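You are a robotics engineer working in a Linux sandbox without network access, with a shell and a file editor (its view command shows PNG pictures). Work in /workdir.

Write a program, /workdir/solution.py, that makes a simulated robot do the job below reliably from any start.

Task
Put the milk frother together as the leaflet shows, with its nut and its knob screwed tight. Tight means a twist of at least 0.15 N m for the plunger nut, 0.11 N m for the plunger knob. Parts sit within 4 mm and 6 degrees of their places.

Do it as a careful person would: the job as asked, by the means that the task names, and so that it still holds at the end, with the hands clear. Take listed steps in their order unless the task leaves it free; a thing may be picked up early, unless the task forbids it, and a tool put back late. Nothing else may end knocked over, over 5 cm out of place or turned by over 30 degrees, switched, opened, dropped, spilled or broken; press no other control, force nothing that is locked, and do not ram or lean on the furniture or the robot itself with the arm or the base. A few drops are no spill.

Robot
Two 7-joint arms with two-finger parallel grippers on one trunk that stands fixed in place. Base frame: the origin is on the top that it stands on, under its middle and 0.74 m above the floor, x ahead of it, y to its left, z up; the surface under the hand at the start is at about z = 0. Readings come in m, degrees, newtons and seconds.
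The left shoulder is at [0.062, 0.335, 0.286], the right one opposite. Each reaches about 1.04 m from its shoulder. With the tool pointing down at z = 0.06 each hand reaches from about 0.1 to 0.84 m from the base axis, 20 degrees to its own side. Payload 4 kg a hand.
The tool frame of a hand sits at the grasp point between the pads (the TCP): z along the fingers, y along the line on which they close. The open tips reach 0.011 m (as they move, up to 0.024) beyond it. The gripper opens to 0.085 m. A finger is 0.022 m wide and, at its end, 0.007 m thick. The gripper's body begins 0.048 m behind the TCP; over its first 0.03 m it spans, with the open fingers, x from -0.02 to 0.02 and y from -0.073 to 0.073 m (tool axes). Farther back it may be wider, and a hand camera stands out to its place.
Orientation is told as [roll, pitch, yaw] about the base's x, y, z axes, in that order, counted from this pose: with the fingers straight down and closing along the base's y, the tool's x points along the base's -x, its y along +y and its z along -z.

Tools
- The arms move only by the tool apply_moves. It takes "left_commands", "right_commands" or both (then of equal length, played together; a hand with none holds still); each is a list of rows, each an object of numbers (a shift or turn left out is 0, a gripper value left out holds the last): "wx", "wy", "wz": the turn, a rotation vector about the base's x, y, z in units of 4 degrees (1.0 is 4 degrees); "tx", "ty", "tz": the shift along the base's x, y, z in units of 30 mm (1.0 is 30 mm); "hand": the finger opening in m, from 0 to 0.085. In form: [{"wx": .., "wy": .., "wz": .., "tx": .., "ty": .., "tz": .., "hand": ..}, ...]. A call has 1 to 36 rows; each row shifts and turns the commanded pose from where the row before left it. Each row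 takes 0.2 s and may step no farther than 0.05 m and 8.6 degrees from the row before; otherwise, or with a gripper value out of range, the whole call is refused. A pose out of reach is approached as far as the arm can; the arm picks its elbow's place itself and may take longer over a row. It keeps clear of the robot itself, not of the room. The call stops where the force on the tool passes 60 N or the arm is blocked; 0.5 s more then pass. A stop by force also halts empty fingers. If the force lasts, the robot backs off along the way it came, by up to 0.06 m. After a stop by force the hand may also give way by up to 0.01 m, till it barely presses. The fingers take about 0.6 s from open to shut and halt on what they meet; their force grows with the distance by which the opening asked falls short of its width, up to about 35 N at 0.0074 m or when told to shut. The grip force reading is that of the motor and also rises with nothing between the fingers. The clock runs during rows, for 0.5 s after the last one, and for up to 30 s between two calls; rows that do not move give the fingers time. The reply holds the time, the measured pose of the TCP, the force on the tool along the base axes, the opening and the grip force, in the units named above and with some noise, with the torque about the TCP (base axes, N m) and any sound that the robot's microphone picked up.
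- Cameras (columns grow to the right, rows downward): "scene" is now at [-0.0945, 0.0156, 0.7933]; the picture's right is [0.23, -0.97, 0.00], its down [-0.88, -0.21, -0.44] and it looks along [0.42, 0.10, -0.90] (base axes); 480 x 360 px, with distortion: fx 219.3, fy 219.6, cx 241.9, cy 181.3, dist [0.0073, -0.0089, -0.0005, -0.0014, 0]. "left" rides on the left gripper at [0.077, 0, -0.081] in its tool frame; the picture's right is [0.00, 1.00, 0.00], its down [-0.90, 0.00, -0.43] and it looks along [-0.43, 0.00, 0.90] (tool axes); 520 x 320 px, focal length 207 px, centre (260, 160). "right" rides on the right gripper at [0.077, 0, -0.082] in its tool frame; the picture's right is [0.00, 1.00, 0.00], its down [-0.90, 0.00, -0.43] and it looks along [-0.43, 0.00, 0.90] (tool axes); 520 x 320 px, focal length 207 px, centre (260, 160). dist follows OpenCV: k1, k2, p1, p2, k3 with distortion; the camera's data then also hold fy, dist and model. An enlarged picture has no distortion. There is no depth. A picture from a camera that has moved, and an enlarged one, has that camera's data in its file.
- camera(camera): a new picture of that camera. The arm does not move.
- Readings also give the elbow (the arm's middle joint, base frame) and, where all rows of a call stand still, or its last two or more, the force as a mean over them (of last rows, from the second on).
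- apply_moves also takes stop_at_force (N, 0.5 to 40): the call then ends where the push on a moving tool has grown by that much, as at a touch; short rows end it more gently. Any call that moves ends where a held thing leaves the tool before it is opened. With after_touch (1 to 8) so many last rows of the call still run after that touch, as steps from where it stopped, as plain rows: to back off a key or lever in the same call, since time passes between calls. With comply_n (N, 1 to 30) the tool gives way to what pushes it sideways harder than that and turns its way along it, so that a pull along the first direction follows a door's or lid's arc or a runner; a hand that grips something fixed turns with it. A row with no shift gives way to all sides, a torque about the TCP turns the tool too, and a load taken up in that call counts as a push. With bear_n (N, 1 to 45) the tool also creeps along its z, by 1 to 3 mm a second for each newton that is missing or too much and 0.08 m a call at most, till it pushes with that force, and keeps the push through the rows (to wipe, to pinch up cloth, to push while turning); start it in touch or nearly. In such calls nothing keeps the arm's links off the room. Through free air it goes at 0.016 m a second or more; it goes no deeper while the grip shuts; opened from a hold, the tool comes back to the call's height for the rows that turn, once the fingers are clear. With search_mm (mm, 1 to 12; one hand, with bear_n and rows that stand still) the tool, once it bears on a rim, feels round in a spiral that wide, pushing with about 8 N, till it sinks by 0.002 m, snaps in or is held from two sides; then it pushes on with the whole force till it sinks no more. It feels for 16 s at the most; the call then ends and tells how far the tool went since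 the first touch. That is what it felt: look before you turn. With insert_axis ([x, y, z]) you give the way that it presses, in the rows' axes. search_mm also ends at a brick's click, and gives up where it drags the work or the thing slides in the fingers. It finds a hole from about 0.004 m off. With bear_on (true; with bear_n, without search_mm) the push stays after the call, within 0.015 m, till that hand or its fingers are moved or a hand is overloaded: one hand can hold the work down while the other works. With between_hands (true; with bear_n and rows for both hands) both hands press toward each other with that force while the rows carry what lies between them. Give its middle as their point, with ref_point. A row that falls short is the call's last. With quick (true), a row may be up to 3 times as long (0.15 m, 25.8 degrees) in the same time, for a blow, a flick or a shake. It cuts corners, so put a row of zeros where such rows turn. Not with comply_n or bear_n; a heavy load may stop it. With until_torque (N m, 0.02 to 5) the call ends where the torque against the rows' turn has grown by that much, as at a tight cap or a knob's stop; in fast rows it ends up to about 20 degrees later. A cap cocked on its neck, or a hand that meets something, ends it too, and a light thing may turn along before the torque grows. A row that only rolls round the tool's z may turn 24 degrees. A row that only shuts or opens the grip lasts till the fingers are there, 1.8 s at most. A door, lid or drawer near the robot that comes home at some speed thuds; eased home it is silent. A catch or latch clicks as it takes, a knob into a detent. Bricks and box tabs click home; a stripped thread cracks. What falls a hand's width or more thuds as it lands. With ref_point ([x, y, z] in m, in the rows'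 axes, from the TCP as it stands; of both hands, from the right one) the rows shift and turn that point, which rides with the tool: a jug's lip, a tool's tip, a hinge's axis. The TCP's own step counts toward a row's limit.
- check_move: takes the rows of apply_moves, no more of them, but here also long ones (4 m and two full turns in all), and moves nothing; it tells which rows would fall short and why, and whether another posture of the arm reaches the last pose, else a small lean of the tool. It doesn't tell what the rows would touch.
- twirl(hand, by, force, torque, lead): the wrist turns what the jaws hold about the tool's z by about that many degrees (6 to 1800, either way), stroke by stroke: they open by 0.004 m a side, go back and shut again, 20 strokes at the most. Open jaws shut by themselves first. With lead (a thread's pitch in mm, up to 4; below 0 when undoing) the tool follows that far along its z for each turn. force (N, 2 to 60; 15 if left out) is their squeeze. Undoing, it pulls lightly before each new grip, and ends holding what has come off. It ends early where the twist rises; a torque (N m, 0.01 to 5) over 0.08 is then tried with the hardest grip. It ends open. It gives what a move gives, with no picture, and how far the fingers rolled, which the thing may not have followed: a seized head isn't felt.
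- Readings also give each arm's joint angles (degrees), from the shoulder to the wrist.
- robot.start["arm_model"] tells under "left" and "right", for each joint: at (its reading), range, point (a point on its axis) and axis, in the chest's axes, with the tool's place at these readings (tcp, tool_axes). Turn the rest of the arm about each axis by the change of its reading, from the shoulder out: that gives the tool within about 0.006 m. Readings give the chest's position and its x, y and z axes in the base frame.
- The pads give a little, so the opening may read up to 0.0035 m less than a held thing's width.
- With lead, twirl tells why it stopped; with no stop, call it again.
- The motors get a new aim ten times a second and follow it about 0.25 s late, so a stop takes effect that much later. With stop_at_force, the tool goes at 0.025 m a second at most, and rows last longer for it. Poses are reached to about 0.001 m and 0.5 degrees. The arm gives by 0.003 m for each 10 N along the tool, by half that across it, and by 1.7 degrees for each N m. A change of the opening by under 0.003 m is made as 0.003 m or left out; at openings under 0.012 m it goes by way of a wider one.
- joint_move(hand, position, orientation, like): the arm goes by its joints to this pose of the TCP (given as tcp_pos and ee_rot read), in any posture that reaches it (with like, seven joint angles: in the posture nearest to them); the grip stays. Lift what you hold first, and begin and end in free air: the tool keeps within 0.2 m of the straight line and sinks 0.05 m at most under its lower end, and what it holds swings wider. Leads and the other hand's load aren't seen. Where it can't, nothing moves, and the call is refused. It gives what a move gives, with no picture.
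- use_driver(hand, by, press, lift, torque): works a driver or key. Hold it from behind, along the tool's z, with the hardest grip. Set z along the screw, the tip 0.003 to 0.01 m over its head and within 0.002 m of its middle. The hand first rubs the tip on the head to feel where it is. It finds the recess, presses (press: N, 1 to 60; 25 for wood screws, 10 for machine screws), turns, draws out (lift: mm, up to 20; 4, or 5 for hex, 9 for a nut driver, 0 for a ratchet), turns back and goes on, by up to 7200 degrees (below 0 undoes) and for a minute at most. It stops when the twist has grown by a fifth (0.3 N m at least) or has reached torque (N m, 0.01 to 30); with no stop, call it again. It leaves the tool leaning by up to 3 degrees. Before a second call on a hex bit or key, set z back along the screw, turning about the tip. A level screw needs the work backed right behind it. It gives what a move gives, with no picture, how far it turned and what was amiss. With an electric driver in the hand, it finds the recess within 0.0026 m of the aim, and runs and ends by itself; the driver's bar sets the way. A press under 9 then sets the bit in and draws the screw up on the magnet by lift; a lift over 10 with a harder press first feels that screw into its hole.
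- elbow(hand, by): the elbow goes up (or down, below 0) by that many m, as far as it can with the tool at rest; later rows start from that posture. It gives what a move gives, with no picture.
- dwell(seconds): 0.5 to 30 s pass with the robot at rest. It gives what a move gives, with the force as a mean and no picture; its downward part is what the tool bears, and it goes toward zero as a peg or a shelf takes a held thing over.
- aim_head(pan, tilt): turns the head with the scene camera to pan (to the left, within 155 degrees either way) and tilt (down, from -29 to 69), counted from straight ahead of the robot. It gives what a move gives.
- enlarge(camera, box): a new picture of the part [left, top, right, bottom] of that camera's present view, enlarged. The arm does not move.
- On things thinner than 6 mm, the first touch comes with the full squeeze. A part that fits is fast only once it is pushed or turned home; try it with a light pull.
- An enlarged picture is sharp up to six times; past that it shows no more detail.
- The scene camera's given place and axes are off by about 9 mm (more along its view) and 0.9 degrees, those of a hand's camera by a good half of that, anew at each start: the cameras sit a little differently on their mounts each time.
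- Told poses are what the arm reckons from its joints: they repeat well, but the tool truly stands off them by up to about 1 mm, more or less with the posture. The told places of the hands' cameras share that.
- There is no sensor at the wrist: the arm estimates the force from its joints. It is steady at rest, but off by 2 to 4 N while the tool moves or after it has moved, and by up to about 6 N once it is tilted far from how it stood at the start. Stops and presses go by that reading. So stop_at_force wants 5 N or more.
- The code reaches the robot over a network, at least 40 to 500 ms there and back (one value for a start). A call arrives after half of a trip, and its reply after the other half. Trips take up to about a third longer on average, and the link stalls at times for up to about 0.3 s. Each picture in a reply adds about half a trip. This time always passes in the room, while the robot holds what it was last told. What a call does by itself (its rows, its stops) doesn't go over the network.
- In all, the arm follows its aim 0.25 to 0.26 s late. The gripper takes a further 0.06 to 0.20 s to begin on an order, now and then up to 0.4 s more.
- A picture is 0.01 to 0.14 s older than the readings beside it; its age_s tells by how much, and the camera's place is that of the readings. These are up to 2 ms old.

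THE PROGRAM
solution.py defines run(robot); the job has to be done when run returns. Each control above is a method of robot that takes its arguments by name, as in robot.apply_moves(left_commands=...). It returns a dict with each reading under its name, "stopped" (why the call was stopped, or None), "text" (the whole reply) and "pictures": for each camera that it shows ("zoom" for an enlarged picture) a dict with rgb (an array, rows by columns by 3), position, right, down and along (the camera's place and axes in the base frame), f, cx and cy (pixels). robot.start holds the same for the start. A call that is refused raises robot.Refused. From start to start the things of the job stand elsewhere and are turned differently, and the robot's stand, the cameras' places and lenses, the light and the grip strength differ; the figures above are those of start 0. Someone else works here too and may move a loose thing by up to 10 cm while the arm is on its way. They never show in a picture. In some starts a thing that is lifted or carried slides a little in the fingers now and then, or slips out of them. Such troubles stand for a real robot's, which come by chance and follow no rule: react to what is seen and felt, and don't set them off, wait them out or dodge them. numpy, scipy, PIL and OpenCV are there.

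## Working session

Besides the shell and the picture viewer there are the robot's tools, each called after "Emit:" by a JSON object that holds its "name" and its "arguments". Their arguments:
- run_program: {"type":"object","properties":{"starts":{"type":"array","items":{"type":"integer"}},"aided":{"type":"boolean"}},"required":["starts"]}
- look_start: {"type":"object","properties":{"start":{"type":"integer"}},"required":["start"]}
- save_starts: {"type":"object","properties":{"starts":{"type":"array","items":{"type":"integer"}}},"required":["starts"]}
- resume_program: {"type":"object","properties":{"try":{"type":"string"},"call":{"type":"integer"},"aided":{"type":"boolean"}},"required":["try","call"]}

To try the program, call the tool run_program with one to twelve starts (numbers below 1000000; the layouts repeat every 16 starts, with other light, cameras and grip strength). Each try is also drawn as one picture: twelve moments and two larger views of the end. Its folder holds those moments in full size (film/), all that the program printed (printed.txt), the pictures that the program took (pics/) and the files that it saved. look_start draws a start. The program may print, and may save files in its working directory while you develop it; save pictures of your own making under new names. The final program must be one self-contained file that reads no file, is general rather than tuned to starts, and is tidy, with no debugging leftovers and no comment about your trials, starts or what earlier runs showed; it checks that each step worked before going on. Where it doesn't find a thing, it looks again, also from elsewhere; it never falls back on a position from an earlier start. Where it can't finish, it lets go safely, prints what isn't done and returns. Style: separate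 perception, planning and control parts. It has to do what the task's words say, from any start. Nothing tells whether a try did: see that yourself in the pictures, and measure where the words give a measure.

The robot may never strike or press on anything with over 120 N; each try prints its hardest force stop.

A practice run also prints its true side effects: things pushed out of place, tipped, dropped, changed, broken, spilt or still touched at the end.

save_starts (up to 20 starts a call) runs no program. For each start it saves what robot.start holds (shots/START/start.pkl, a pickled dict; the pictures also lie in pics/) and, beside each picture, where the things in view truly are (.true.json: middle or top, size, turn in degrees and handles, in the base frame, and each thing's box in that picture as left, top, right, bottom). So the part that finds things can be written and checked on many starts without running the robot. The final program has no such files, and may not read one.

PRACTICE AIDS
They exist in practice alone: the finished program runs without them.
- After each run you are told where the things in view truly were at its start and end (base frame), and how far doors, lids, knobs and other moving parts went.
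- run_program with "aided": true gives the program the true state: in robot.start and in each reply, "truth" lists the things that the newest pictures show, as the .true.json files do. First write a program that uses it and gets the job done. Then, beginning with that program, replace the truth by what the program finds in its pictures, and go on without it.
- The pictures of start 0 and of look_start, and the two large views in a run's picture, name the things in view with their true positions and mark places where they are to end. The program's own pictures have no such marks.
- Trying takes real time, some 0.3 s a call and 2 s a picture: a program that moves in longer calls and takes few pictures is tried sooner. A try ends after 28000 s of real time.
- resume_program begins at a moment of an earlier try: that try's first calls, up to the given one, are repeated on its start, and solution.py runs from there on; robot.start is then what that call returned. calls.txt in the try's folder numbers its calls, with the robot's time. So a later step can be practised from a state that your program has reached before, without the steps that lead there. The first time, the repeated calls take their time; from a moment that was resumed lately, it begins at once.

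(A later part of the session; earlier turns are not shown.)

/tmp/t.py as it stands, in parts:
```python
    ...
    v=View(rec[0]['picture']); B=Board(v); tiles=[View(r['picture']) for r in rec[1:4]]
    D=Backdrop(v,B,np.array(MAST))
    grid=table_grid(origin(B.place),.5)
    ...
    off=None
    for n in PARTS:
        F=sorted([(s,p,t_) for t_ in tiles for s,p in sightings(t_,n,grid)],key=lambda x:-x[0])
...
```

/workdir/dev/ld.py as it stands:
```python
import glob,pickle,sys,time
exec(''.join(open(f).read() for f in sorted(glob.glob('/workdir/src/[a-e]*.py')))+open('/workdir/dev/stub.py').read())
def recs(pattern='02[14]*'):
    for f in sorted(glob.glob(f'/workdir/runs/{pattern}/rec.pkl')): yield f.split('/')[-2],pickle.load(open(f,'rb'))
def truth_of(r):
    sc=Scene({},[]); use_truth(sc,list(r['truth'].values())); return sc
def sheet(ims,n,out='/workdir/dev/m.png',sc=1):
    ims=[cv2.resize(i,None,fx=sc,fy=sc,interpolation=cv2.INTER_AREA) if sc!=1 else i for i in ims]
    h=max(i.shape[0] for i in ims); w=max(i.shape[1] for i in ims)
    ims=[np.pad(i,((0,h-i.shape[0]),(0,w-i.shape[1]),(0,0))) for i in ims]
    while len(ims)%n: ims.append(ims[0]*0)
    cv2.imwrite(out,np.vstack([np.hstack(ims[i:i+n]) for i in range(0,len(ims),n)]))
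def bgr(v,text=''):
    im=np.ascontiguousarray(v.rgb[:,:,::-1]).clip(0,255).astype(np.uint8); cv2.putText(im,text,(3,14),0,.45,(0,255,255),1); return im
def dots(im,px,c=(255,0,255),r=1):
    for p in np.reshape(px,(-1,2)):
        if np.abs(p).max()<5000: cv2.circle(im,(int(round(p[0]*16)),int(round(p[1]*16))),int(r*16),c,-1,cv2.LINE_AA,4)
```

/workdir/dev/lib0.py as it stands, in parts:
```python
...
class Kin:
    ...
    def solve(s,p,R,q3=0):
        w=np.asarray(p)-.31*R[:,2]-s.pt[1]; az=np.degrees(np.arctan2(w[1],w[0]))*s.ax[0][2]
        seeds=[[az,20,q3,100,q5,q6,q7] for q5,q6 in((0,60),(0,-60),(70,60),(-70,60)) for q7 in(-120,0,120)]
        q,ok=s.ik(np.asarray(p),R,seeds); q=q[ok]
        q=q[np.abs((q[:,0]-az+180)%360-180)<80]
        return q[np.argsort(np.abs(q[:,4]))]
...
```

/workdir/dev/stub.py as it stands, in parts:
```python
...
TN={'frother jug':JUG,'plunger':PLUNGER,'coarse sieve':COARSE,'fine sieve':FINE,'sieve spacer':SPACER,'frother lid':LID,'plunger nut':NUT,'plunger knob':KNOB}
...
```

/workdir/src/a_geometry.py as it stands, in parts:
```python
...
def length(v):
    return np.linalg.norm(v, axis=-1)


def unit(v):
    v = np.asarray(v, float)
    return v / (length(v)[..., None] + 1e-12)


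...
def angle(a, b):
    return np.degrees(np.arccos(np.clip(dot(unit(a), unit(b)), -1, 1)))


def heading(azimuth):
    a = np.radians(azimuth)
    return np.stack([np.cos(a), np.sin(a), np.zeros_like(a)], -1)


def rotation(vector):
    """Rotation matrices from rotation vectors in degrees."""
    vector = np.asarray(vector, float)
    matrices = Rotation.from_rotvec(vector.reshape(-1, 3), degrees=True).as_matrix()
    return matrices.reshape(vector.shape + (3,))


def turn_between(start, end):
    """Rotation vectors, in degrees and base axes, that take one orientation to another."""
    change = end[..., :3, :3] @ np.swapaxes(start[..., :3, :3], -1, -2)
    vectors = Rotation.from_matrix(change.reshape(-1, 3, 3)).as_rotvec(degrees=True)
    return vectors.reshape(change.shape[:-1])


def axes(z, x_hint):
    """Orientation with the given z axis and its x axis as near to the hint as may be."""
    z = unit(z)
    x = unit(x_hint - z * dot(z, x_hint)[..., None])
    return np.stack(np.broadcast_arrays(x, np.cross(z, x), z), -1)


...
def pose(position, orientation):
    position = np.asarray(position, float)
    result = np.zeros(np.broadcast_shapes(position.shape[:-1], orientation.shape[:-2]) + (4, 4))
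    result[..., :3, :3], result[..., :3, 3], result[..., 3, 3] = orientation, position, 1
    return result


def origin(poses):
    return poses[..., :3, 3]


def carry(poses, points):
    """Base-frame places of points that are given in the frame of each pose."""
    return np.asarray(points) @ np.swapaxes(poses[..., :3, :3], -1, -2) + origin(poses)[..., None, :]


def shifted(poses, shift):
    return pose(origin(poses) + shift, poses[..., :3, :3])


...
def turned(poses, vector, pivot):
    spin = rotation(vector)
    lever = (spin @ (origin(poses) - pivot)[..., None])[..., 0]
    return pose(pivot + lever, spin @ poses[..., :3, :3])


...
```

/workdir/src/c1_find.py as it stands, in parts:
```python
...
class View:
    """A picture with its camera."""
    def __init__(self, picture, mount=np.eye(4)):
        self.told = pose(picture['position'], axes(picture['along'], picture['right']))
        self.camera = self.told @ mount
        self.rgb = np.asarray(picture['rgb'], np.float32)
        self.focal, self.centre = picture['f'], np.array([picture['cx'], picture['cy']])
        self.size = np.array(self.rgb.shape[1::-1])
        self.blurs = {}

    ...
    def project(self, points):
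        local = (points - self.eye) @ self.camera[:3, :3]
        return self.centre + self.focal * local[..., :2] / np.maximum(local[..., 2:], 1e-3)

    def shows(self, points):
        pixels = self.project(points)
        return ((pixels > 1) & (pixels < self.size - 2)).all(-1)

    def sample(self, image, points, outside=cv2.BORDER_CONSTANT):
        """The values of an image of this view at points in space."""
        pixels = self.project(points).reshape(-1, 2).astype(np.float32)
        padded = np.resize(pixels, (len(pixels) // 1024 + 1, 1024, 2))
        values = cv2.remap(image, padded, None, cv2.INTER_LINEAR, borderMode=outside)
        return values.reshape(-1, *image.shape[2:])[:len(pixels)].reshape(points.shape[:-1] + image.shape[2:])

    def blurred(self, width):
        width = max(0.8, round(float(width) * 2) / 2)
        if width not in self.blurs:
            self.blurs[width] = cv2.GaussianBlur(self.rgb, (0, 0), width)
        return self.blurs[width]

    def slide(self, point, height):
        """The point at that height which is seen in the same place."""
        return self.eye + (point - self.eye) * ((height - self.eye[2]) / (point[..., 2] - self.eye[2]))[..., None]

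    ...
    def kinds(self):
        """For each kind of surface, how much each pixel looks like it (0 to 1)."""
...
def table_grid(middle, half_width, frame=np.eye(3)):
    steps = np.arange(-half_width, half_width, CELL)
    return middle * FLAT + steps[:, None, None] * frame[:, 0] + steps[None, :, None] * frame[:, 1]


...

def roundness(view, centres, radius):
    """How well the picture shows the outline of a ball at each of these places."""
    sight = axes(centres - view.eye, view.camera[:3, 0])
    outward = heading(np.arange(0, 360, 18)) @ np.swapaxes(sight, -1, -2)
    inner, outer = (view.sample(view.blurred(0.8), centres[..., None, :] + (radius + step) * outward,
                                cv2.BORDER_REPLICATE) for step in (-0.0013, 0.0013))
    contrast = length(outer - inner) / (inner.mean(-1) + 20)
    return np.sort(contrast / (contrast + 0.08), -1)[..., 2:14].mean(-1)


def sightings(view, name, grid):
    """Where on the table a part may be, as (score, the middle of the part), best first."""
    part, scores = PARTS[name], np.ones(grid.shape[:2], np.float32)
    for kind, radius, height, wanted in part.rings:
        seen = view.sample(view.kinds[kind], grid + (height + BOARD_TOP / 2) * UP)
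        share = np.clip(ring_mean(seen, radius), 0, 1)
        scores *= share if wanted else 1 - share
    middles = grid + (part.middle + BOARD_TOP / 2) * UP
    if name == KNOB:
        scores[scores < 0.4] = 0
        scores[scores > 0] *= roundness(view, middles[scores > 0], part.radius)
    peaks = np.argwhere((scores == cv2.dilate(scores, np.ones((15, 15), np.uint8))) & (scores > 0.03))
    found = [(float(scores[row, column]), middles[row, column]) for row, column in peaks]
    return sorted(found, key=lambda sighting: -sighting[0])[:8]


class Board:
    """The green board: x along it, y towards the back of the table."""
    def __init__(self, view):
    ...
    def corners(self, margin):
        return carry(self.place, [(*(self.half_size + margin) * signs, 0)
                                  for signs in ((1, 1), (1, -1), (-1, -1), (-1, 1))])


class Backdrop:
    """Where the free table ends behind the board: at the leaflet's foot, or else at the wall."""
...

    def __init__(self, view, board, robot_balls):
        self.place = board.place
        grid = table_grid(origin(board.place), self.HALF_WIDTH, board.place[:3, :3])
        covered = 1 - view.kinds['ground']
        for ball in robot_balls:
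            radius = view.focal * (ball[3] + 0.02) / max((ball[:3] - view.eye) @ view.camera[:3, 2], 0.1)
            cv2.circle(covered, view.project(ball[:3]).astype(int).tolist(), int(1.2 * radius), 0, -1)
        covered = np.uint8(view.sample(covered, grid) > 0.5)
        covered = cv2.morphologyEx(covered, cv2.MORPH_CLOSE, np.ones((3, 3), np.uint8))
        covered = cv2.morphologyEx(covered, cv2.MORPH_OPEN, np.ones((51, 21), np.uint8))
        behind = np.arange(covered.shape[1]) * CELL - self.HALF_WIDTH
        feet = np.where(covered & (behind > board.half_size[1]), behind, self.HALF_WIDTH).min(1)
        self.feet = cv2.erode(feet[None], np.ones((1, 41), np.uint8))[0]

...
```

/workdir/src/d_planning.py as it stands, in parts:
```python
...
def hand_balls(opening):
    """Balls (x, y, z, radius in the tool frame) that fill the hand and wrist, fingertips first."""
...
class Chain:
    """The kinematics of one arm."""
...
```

View /workdir/dev/m.png

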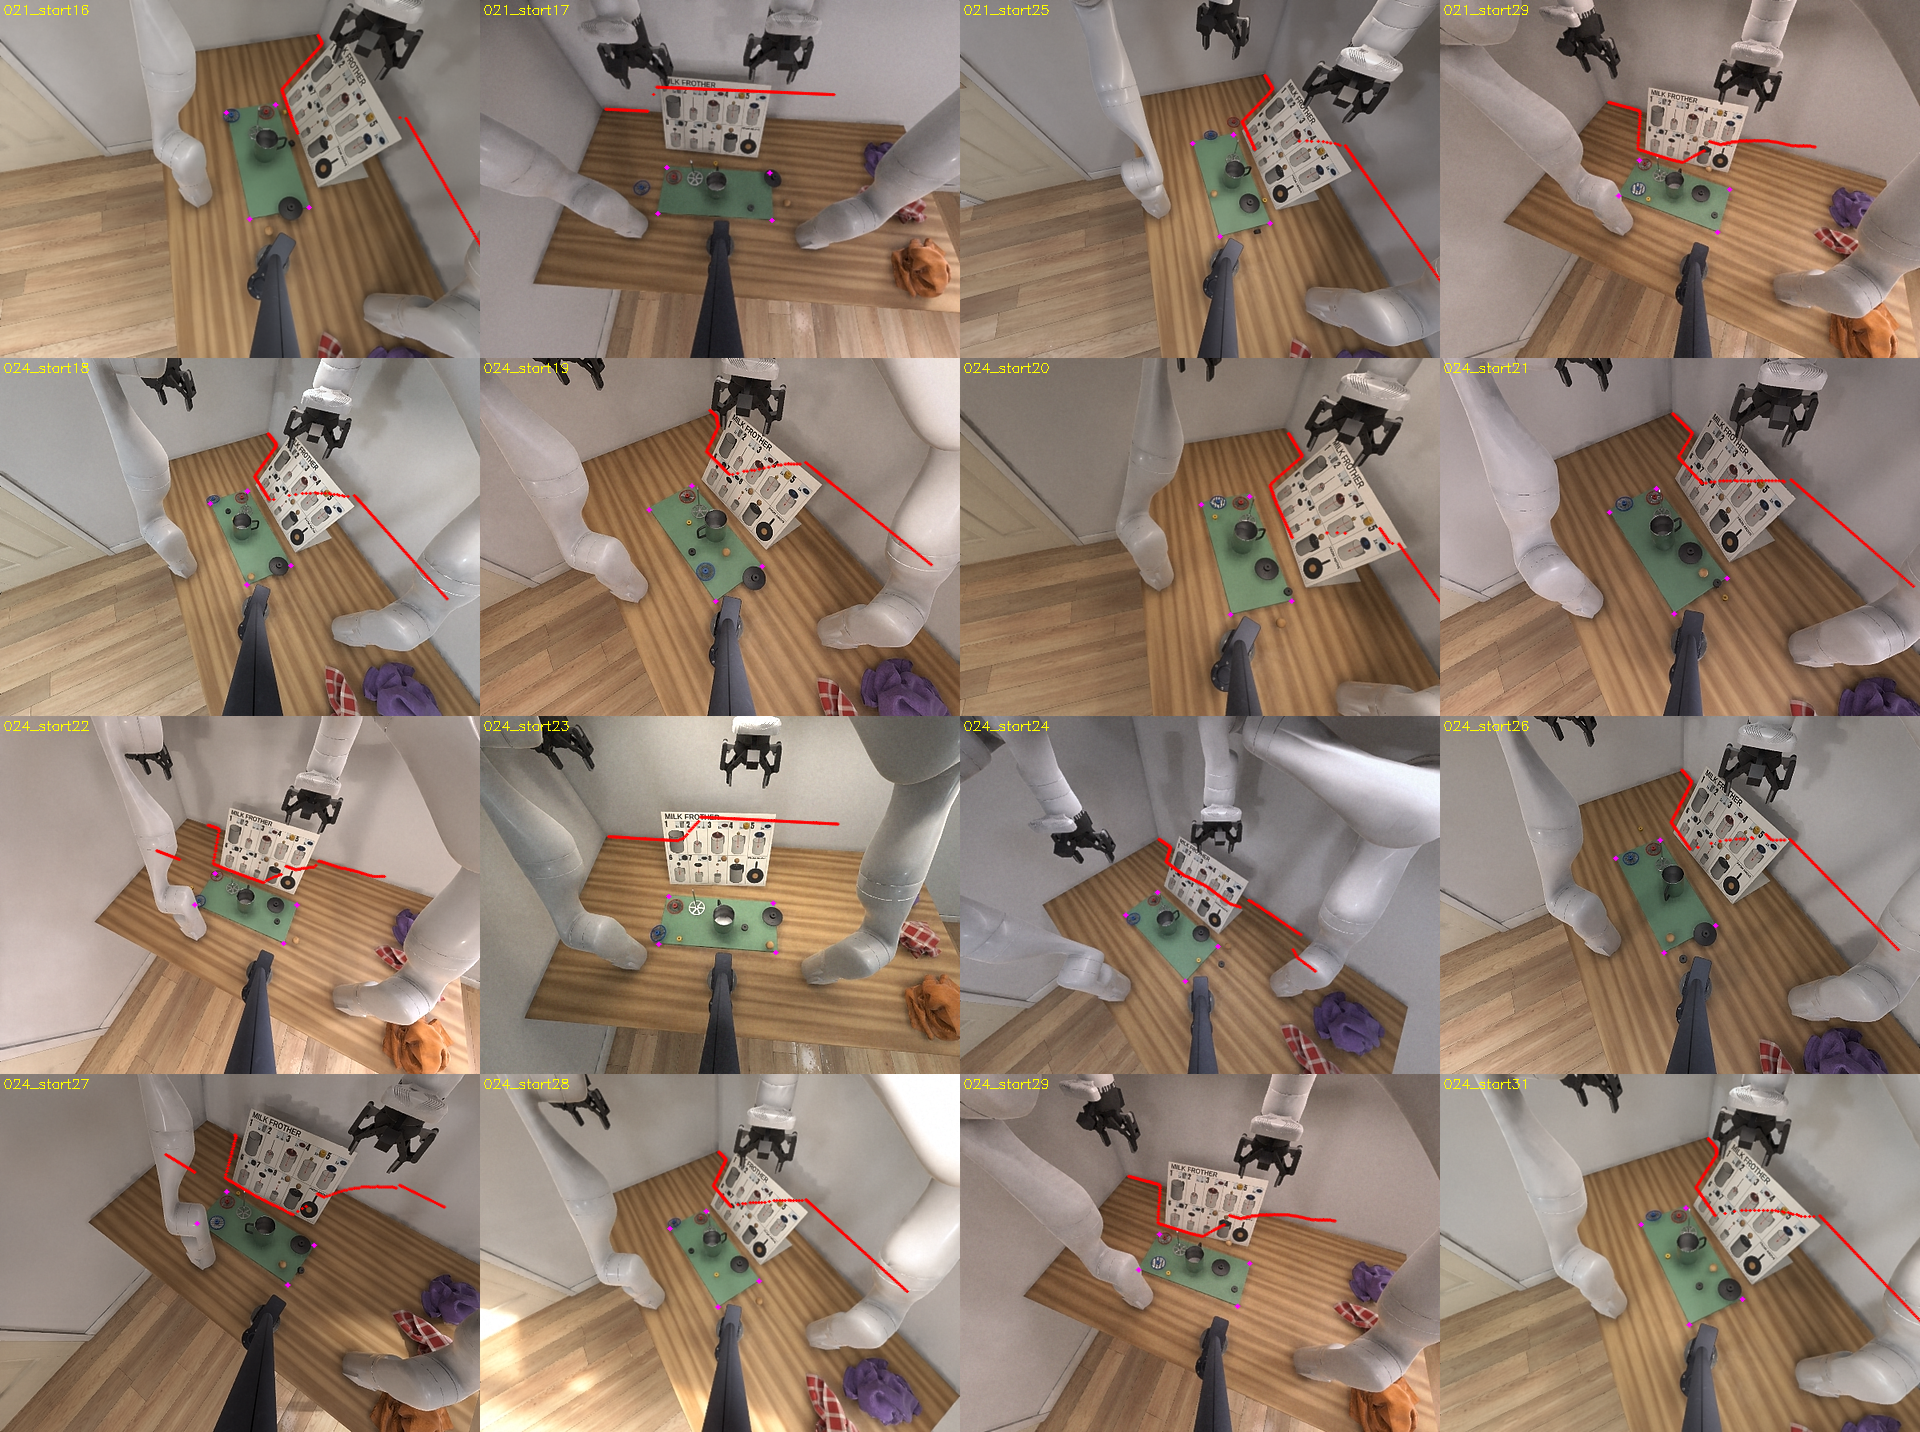

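```bash
cd /workdir; sed -i "s/D=Backdrop(v,B,np.array(MAST))/D=Backdrop(v,B,[])/" /tmp/t.py; sed -i "s/for n in PARTS:/for n in (JUG,NUT,KNOB):/" /tmp/t.py; python /tmp/t.py | awk '/board/{printf "\n%s ",$1;next}{gsub(/  +/," ");printf "%s |",$0}'; cp dev/m.png dev/m2.png
cat > /tmp/t2.py <<'E'
exec(open('/workdir/dev/ld.py').read())
ims=[]
for k in range(16):
    st=pickle.load(open(f'/workdir/shots/{k}/start.pkl','rb')); v=View(st['pictures']['scene']); B=Board(v)
    balls=np.concatenate([Chain(st,h).balls(np.array(st[h+'_joint angles']),hand_balls(.085)) for h in('left','right')]+[Chain(st,h).column for h in('left','right')])
    D=Backdrop(v,B,balls)
    im=bgr(v,str(k)); dots(im,v.project(B.corners(0)),r=2)
    u=np.arange(len(D.feet))*CELL-.6; dots(im,v.project(carry(B.place,np.c_[u,D.feet,0*u]))[::4],(0,0,255)); ims.append(im)
sheet(ims,4)
E
python /tmp/t2.py
```

```text
021_start16  jug true 0.67 [ 0. -5.] false 0.11  | nut true 0.95 [3. 1.] false 0.59  | knob true 0.63 [4. 2.] false 0.47 !!!! [0.44 0.17 0. ] |
021_start17  jug true 0.63 [-3. 6.] false 0.09  | nut true 0.98 [-4. 4.] false 0.58  | knob true 0.58 [-6. 3.] false 0.50 !!!! [0.02 0.04 0. ] |
021_start25  jug true 0.50 [-11. -12.] false 0.12  | nut true 0.71 [0. 1.] false 0.57 !!!! [0.23 0.13 0. ] | knob true 0.77 [-1. -0.] false 0.53  |
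021_start29  jug true 0.55 [-24. 6.] false 0.07  | nut true 0.97 [-3. -1.] false 0.59  | knob true 0.74 [2. 2.] false 0.57 !!!! [-0.31 0.3 0. ] |
024_start18  jug true 0.54 [14. 13.] false 0.19  | nut true 0.99 [3. 6.] false 0.58  | knob true 0.76 [-1. 1.] false 0.57 !!!! [-0.02 -0.01 0. ] |
024_start19  jug true 0.64 [-5. 15.] false 0.12  | nut true 0.99 [-1. 3.] false 0.58  | knob true 0.78 [-2. 2.] false 0.52  |
024_start20  jug true 0.38 [23. -7.] false 0.20  | nut true 0.98 [ 1. -8.] false 0.54  | knob true 0.61 [-2. -8.] false 0.58 !!!! [-0.04 0.1 0. ] |
024_start21  jug true 0.58 [-5. 14.] false 0.17  | nut true 0.98 [ 1. -4.] false 0.61  | knob true 0.82 [-2. -3.] false 0.59 !!!! [-0.15 0.06 0. ] |
024_start22  jug true 0.52 [ 9. -4.] false 0.15  | nut true 0.98 [2. 4.] false 0.60  | knob true 0.67 [3. 4.] false 0.56 !!!! [-0.03 0.44 0. ] |
024_start23  jug true 0.28 [-19. 0.] false 0.08  | nut true 0.97 [-2. 0.] false 0.59  | knob true 0.77 [-6. -1.] false 0.46  |
024_start24  jug true 0.50 [-9. 1.] false 0.13  | nut true 0.99 [ 6. -1.] false 0.52  | knob true 0.59 [3. 3.] false 0.55 !!!! [-0.15 0.17 0. ] |
024_start26  jug true 0.71 [ 6. -1.] false 0.11  | nut true 0.98 [6. 5.] false 0.59  | knob true 0.79 [-6. -2.] false 0.50  |
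024_start27  jug true 0.69 [-15. 8.] false 0.21  | nut true 0.98 [5. 2.] false 0.58  | knob true 0.77 [3. 2.] false 0.47  |
024_start28  jug true 0.60 [ 2. -1.] false 0.12  | nut true 0.99 [3. 2.] false 0.57  | knob true 0.59 [-1. 2.] false 0.57 !!!! [-0.05 0.14 0. ] |
024_start29  jug true 0.55 [-24. 6.] false 0.07  | nut true 0.97 [-2. -1.] false 0.59  | knob true 0.74 [2. 2.] false 0.57 !!!! [-0.31 0.3 0. ] |
024_start31  jug true 0.54 [ 6. -13.] false 0.16  | nut true 0.98 [-1. 2.] false 0.59  | knob true 0.76 [0. 1.] false 0.57 !!!! [-0.22 -0.01 0. ] |
```

View /workdir/dev/m.png

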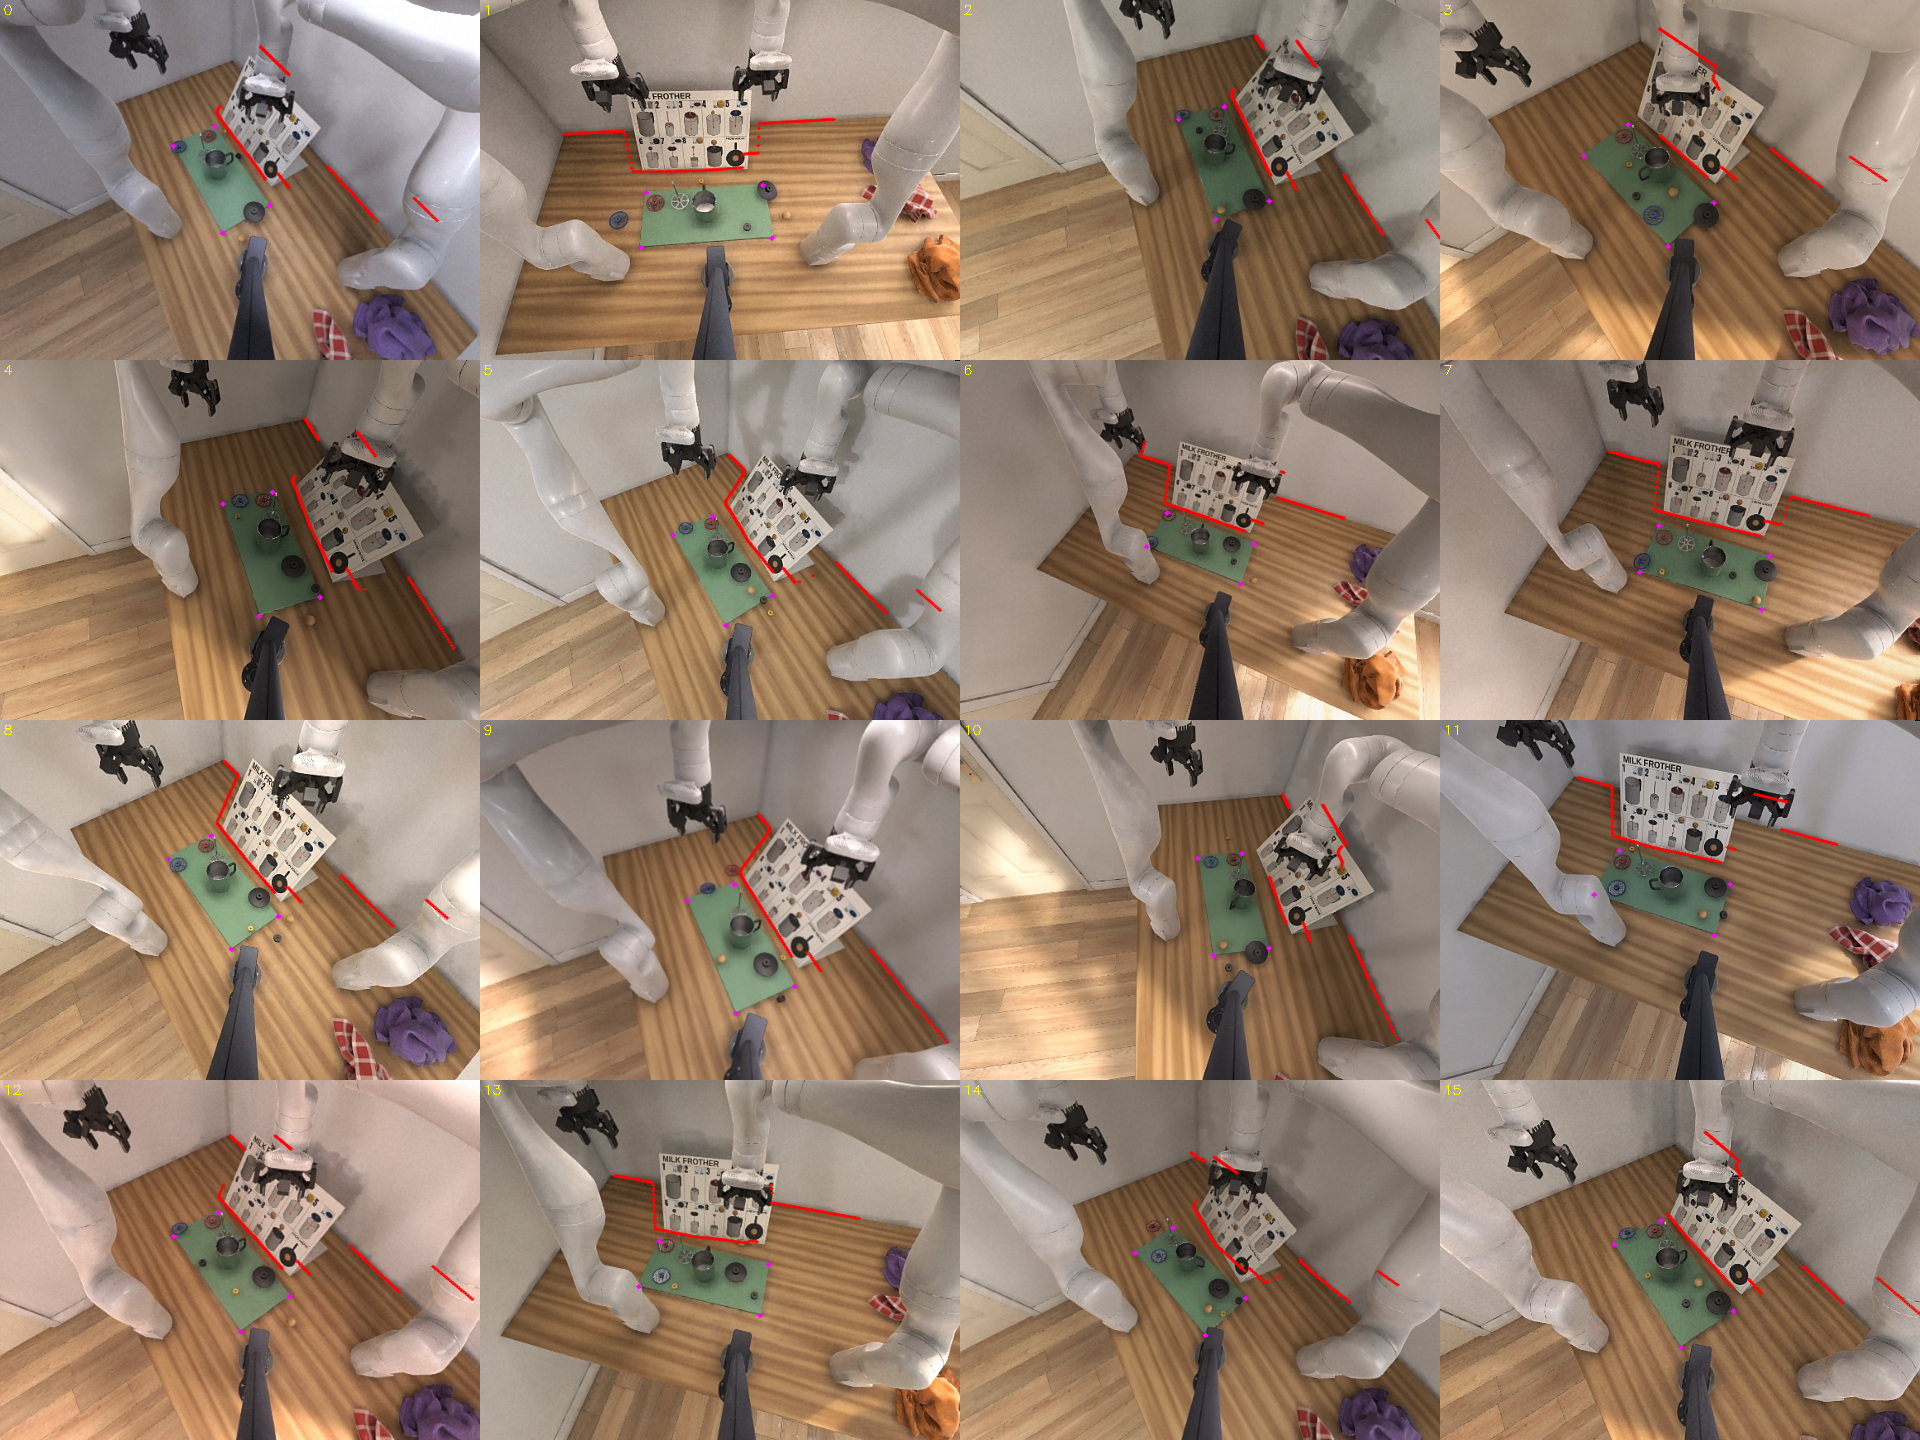

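```bash
cd /workdir; python - <<'E'
p='src/c1_find.py'; s=open(p).read()
a=s.index('def roundness'); b=s.index('def sightings')
s=s[:a]+'''def roundness(view, centres, radius):
    """How well the picture shows the outline of a ball at each of these places."""
    sight = np.swapaxes(axes(centres - view.eye, view.camera[:3, 0]), -1, -2)
    outward, along = (heading(np.arange(start, start + 360, 18)) @ sight for start in (0, 90))
    outline, contrasts = centres[..., None, :] + radius * outward, []
    for way in (outward, along):
        before, after = (view.sample(view.blurred(0.8), outline + step * way, cv2.BORDER_REPLICATE)
                         for step in (-0.0013, 0.0013))
        contrasts.append(length(after - before) / (before.mean(-1) + 20))
    across, along = contrasts
    return np.mean((across - along) / (across + along + 0.05), -1)


'''+s[b:]
a=s.index('    def __init__(self, view, board, robot_balls)'); b=s.index('        behind = np.arange')
s=s[:a]+'''    def __init__(self, view, board):
        self.place = board.place
        grid = table_grid(origin(board.place), self.HALF_WIDTH, board.place[:3, :3])
        covered = cv2.medianBlur(np.uint8(view.sample(1 - view.kinds['ground'], grid) > 0.5), 25)
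        covered = cv2.morphologyEx(covered, cv2.MORPH_OPEN, np.ones((55, 21), np.uint8))
'''+s[b:]
open(p,'w').write(s)
E
sed -i "s/D=Backdrop(v,B,\[\])/D=Backdrop(v,B)/; s/for n in (JUG,NUT,KNOB):/for n in (KNOB,):/" /tmp/t.py; python /tmp/t.py | awk '/board/{printf "\n%s ",$1;next}{gsub(/  +/," ");printf "%s |",$0}'
cat > src/c2_fit.py <<'E'
def outline(part, places, eye):
    """Points on a part's edges as seen from the eye, the way across each edge, and which are in sight."""
    eyes = carry(np.linalg.inv(places), [eye])
    corners = np.array(part.profile).reshape(-1, 2)
    sides = unit(np.diff(corners, axis=0)[:, ::-1] * [1, -1])
    faces = np.r_[[(0, -1)], sides, [(0, 1)]]
    circles = [(*corner, below, above) for corner, below, above in zip(corners, faces, faces[1:])]
    circles += [(radius, height, np.array([0, way]), np.array([1, way])) for radius, height, way in part.marks]
    points, tangents, seen = [], [], []
    for index, (radius, height, below, above) in enumerate(circles):
        out = heading(np.linspace(0, 360, 24 if radius < 0.006 else 48, endpoint=False))
        ring = radius * out + height * UP
        first, second = (dot(unit(eyes - ring), face[0] * out + face[1] * UP) for face in (below, above))
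        if index >= len(corners):
            visible = first > 0.2
        else:
            convex = below[0] * above[1] - below[1] * above[0] > 0
            crease = (np.minimum(first, second) > 0.15) & (dot(below, above) < 0.75)
            visible = crease | (convex & (first * second < 0))
        points.append(np.broadcast_to(ring, visible.shape + (3,)))
        tangents.append(np.broadcast_to(np.cross(UP, out), visible.shape + (3,)))
        seen.append(visible)

    # Each side also shows two straight edges, where the line of sight grazes it.
    bearing = np.degrees(np.arctan2(eyes[..., 1], eyes[..., 0]))
    for low, high, side in zip(corners, corners[1:], sides):
        count = int(min(10, 12 * length(high - low) / corners[:, 0].max()))
        if side[0] < 0.3 or count == 0:
            continue
        cosine = (dot(low, side) - side[1] * eyes[..., 2]) / (side[0] * length(eyes[..., :2]) + 1e-9)
        out = heading(bearing + np.repeat([-1, 1], count) * np.degrees(np.arccos(np.clip(cosine, -1, 1))))
        radius, height = np.tile(np.linspace(low, high, count + 2)[1:-1], (2, 1)).T
        points.append(radius[:, None] * out + height[:, None] * UP)
        tangents.append((high - low)[0] * out + (high - low)[1] * UP)
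        seen.append(np.broadcast_to((np.abs(cosine) < 1) & (np.abs(unit(eyes)[..., 2]) < 0.97), out.shape[:-1]))
    points = carry(places, np.concatenate(points, -2))
    tangents = np.concatenate(tangents, -2) @ np.swapaxes(places[..., :3, :3], -1, -2)
    return points, unit(np.cross(tangents, points - eye)), np.concatenate(seen, -1)


def edges(view, points, normals, reach):
    """How far along its normal the edge near each point lies, and how clear it is (0 to 1)."""
    pixel = np.median(length(points - view.eye)) / view.focal
    step = max(reach / 8, 0.7 * pixel)
    count = int(np.ceil(reach / step)) + 2
    offsets = np.arange(-count, count + 1) * step
    lines = view.sample(view.blurred(0.7 * step / pixel),
                        points[..., None, :] + offsets[:, None] * normals[..., None, :], cv2.BORDER_REPLICATE)
    slopes = length(lines[..., 2:, :] - lines[..., :-2, :]) / (lines.mean((-1, -2))[..., None] + 20)
    tops = (slopes[..., 1:-1] >= slopes[..., 2:]) & (slopes[..., 1:-1] >= slopes[..., :-2])
    clearness = tops * slopes[..., 1:-1] / (slopes[..., 1:-1] + 0.1)
    best = np.argmax(clearness * (1 - 0.4 * (offsets[2:-2] / offsets[-3]) ** 2), -1)[..., None]
    before, peak, after = (np.take_along_axis(slopes, best + shift, -1)[..., 0] for shift in range(3))
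    fraction = np.clip((after - before) / (2 * (2 * peak - before - after) + 1e-9), -0.5, 0.5)
    return offsets[2:-2][best[..., 0]] + step * fraction, np.take_along_axis(clearness, best, -1)[..., 0], pixel


def robust_solution(rows, misses, weights, scale, prior, wanted):
    """Least squares that heeds misses far beyond the scale little, drawn toward `wanted` by the prior."""
    change = np.zeros(wanted.shape)
    for widen in (4, 2, 1, 1):
        left = misses - (rows @ change[..., None])[..., 0]
        heeded = np.swapaxes(rows * (weights / (1 + (left / (widen * scale)) ** 2) ** 2)[..., None], -1, -2)
        heeded /= 10 * scale ** 2
        change = np.linalg.solve(heeded @ rows + prior,
                                 heeded @ misses[..., None] + prior @ wanted[..., None])[..., 0]
    return change


def fit(views, part, guesses, play, tilt, reach=0.003, hidden=None):
    """Fit a part's outline to the pictures, from each of the guesses.

    `play` is how far its middle may well be off along x, y and z, `tilt` how far its axis may.
    Returns the places and, for each, how much of the outline the pictures bear out (0 to 1).
    """
    prior = np.diag(np.r_[play, np.full(3, np.radians(tilt))] ** -2.0)
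    places = guesses
    for reach in reach * np.array([1, 1, 0.6, 0.4, 0.25, 0.15, 0.1, 0.1]):
        middles = carry(places, [part.middle * UP])
        rows, misses, weights, seens, nearness = [], [], [], [], []
        for view in views:
            points, normals, seen = outline(part, places, view.eye)
            seen = seen & view.shows(points) & (True if hidden is None else ~hidden(points))
            miss, clearness, pixel = edges(view, points, normals, reach)
            rows.append(np.concatenate([normals, np.cross(points - middles, normals)], -1))
            misses.append(miss), seens.append(seen), weights.append(seen * clearness)
            nearness.append(np.exp(-(miss / max(0.00025, pixel)) ** 2 / 2))
        rows = np.concatenate(rows, -2)
        misses, weights, seens, nearness = (np.concatenate(a, -1) for a in (misses, weights, seens, nearness))
        back = np.concatenate([(carry(guesses, [part.middle * UP]) - middles)[..., 0, :],
                               np.radians(turn_between(places, guesses))], -1)
        change = robust_solution(rows, misses, weights, max(reach / 4, 0.0002), prior, back)
        places = shifted(turned(places, np.degrees(change[..., 3:]), middles[..., 0, :]), change[..., :3])
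    return places, np.sum(weights * nearness, -1) / np.maximum(seens.sum(-1), 30)


def lowest(part, axis):
    """The height of a part's lowest point over its origin, with its axis as given."""
    radius, height = np.array(part.profile + ((part.drums[0][0], 0),) * bool(part.disc)).T
    return np.min(axis[..., 2:] * height - length(axis * FLAT)[..., None] * radius, -1)


def lying_places(name, view, middle):
    """The ways in which a part that is seen there may lie, upright first, on the table and on the board."""
    part = PARTS[name]
    tilts = {KNOB: (70, 100, 130, 160), SPACER: (35, 65, 90), NUT: (35, 65, 90), PLUNGER: (), JUG: ()}.get(name, (14,))
    turns = np.array([0 * UP] + [tilt * heading(bearing) for tilt in tilts for bearing in range(0, 360, 30)])
    frames = np.repeat(rotation(turns), 2, 0)
    axis = frames[..., 2]
    heights = np.tile([0, BOARD_TOP], len(turns)) - lowest(part, axis) + part.middle * axis[:, 2]
    return pose(view.slide(middle, heights) - part.middle * axis, frames)


E
cat > /tmp/t3.py <<'E'
exec(open('/workdir/dev/ld.py').read())
def show(v,part,place,text,hidden=None):
    im=bgr(v,text); P,N,s=outline(part,place[None],v.eye); 
    if hidden: s=s&~hidden(P)
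    dots(im,v.project(P[s]),r=.8); return im
ims=[]
for name,rec in recs():
    for i,r in enumerate(rec):
        if r['tag'].startswith('close') or r['tag']=='wheel':
            n=r['tag'][6:] if r['tag']!='wheel' else PLUNGER; part=PARTS[n]; v=View(r['picture']); sc=truth_of(r); tp=origin(sc.things[n])+part.middle*UP
            if n==PLUNGER and name<'024_start26': continue
            w=View(rec[i-1-(n==PLUNGER)]['picture']); t=time.time()
            S=sightings(w,n,table_grid(tp,.16)); s,p=S[0]
            c=sightings(v,n,table_grid(tp,.06))[0][1]
            G=lying_places(n,v,c); pl,score=fit([v],part,G,(.003,.003,.005),12); k=score.argmax()
            print(name,'%-12s'%n,'wide %.2f/%.2f'%(s,S[1][0] if len(S)>1 else 0),((p-tp)*1e3).round()[:2],'fit %.2f up %.2f'%(score[k],score[:2].max()),'tilt %.1f'%angle(pl[k,:3,2],UP),'true',[t_['tilt'] for t_ in r['truth'].values() if TN.get(t_['name'])==n],((carry(pl[k],[part.height/2*UP])[0]-origin(sc.things[n])-part.height/2*UP)*1e3).round(1),'%.1fs'%(time.time()-t))
            ims.append(show(v,part,pl[k],name[4:]+' %.2f'%score[k])[20:300,110:410])
sheet(ims,7,sc=.9)
E
python /tmp/t3.py
```

```text
021_start16 021_start16 coarse sieve wide 0.98/0.09 [2. 2.] fit 0.66 up 0.66 tilt 0.9 true [0] [ 1.1  1.8 -8.6] 0.4s
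021_start16 spacer       wide 0.98/0.00 [2. 4.] fit 0.48 up 0.30 tilt 87.6 true [90] [-0.   3.2 -3.3] 0.5s
021_start16 fine sieve   wide 1.00/0.10 [-2.  2.] fit 0.63 up 0.63 tilt 0.8 true [0] [-0.7  1.9 -9. ] 0.4s
021_start16 nut          wide 0.98/0.88 [ 8. -4.] fit 0.59 up 0.37 tilt 37.4 true [36] [ 6.3 -1.1 -4.9] 0.5s
021_start16 lid          wide 0.94/0.15 [ 2. -4.] fit 0.50 up 0.50 tilt 0.7 true [0] [ 3.1 -3.6 -3.1] 0.3s
021_start16 knob         wide 0.57/0.29 [-6. -2.] fit 0.54 up 0.54 tilt 2.0 true [0] [-4.5 -2.5  1.5] 1.2s
021_start17 coarse sieve wide 0.99/0.10 [6. 2.] fit 0.64 up 0.64 tilt 0.4 true [0] [3.2 0.4 1.9] 0.4s
021_start17 spacer       wide 1.00/0.00 [ 4. -2.] fit 0.65 up 0.65 tilt 1.7 true [0] [ 3.9 -0.5  1.1] 0.5s
021_start17 fine sieve   wide 0.99/0.09 [2. 2.] fit 0.61 up 0.61 tilt 0.3 true [0] [1.6 2.  1.9] 0.4s
021_start17 nut          wide 0.98/0.44 [2. 2.] fit 0.59 up 0.59 tilt 0.8 true [0] [ 2.4 -0.6 -0.4] 0.4s
021_start17 lid          wide 0.87/0.00 [-2.  2.] fit 0.56 up 0.28 tilt 18.7 true [18] [ 5.3 -1.5  7.4] 0.3s
021_start17 knob         wide 0.52/0.42 [ 2. -2.] fit 0.51 up 0.51 tilt 2.0 true [0] [ 2.6 -0.7  2.1] 1.2s
021_start25 coarse sieve wide 0.98/0.09 [ 4. 10.] fit 0.64 up 0.64 tilt 1.0 true [0] [ 0.7  8.  -2.6] 0.4s
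021_start25 spacer       wide 0.98/0.00 [4. 2.] fit 0.65 up 0.65 tilt 1.6 true [0] [ 4.4  2.1 -2.2] 0.5s
021_start25 fine sieve   wide 1.00/0.10 [2. 8.] fit 0.69 up 0.69 tilt 11.5 true [12] [ 2.3  8.6 -2.4] 0.4s
021_start25 nut          wide 0.79/0.53 [6. 2.] fit 0.33 up 0.30 tilt 31.1 true [90] [1.8 5.  8.2] 0.4s
021_start25 lid          wide 0.95/0.13 [2. 4.] fit 0.55 up 0.55 tilt 0.1 true [0] [2.3 3.2 0.4] 0.3s
021_start25 knob         wide 0.71/0.20 [4. 4.] fit 0.56 up 0.56 tilt 2.1 true [0] [0.9 4.  3.4] 1.0s
021_start29 coarse sieve wide 0.99/0.09 [4. 4.] fit 0.66 up 0.65 tilt 0.9 true [0] [ 4.8  4.7 -2.5] 0.3s
024_start26 plunger      wide 0.53/0.07 [ 2. -6.] fit 0.75 up 0.75 tilt 0.8 true [0] [ 2.9 -6.5 -7.9] 0.2s
024_start26 coarse sieve wide 1.00/0.09 [ 0. -6.] fit 0.66 up 0.66 tilt 0.5 true [0] [ 1.1 -6.8 -5.7] 0.3s
024_start26 spacer       wide 1.00/0.00 [ 0. -4.] fit 0.62 up 0.62 tilt 1.8 true [0] [ 2.3 -6.6 -3.2] 0.5s
024_start26 fine sieve   wide 1.00/0.10 [-2. -6.] fit 0.63 up 0.63 tilt 0.6 true [0] [-1.3 -7.5 -5.8] 0.3s
024_start26 nut          wide 0.99/0.52 [-4.  0.] fit 0.53 up 0.53 tilt 3.1 true [0] [-5.5 -0.4  4.8] 0.4s
024_start26 lid          wide 0.95/0.04 [-6.  6.] fit 0.50 up 0.21 tilt 13.8 true [14] [-4.9  1.5  5.7] 0.3s
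024_start26 knob         wide 0.59/0.33 [-8. -2.] fit 0.45 up 0.28 tilt 67.6 true [0] [-2.5  0.3  8.1] 1.1s
024_start27 plunger      wide 0.55/0.06 [-2. -4.] fit 0.67 up 0.67 tilt 1.8 true [0] [ -0.7  -8.6 -13.4] 0.2s
024_start28 plunger      wide 0.50/0.09 [-2.  2.] fit 0.70 up 0.70 tilt 1.3 true [0] [-6.1  2.5  5.7] 0.2s
024_start29 plunger      wide 0.50/0.08 [ 2. -2.] fit 0.74 up 0.74 tilt 0.9 true [0] [-0.9 -1.1 -0.2] 0.2s
024_start29 coarse sieve wide 0.98/0.09 [4. 4.] fit 0.65 up 0.65 tilt 1.0 true [0] [ 4.6  5.  -3.4] 0.3s
024_start29 spacer       wide 0.99/0.00 [6. 2.] fit 0.57 up 0.57 tilt 2.5 true [0] [ 1.2 -2.5 -9.6] 0.4s
024_start29 fine sieve   wide 0.99/0.09 [6. 2.] fit 0.60 up 0.60 tilt 0.5 true [0] [ 4.8  0.3 -6. ] 0.3s
024_start29 nut          wide 0.96/0.71 [4. 2.] fit 0.55 up 0.55 tilt 9.1 true [0] [  5.5   1.8 -10.2] 0.4s
024_start29 lid          wide 0.95/0.15 [0. 0.] fit 0.52 up 0.52 tilt 0.2 true [0] [-1.   0.3  2.6] 0.3s
024_start29 knob         wide 0.59/0.59 [ 56. -46.] fit 0.32 up 0.26 tilt 70.3 true [136] [-5.4  0.3 11.9] 1.0sTraceback (most recent call last):
  File "/tmp/t.py", line 17, in <module>
    good=[(s,e) for s,e in E if length(e-off)<.025]; bad=[(s,e) for s,e in E if length(e-off)>=.025]
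                                       ~^~~~
TypeError: unsupported operand type(s) for -: 'float' and 'NoneType'
```

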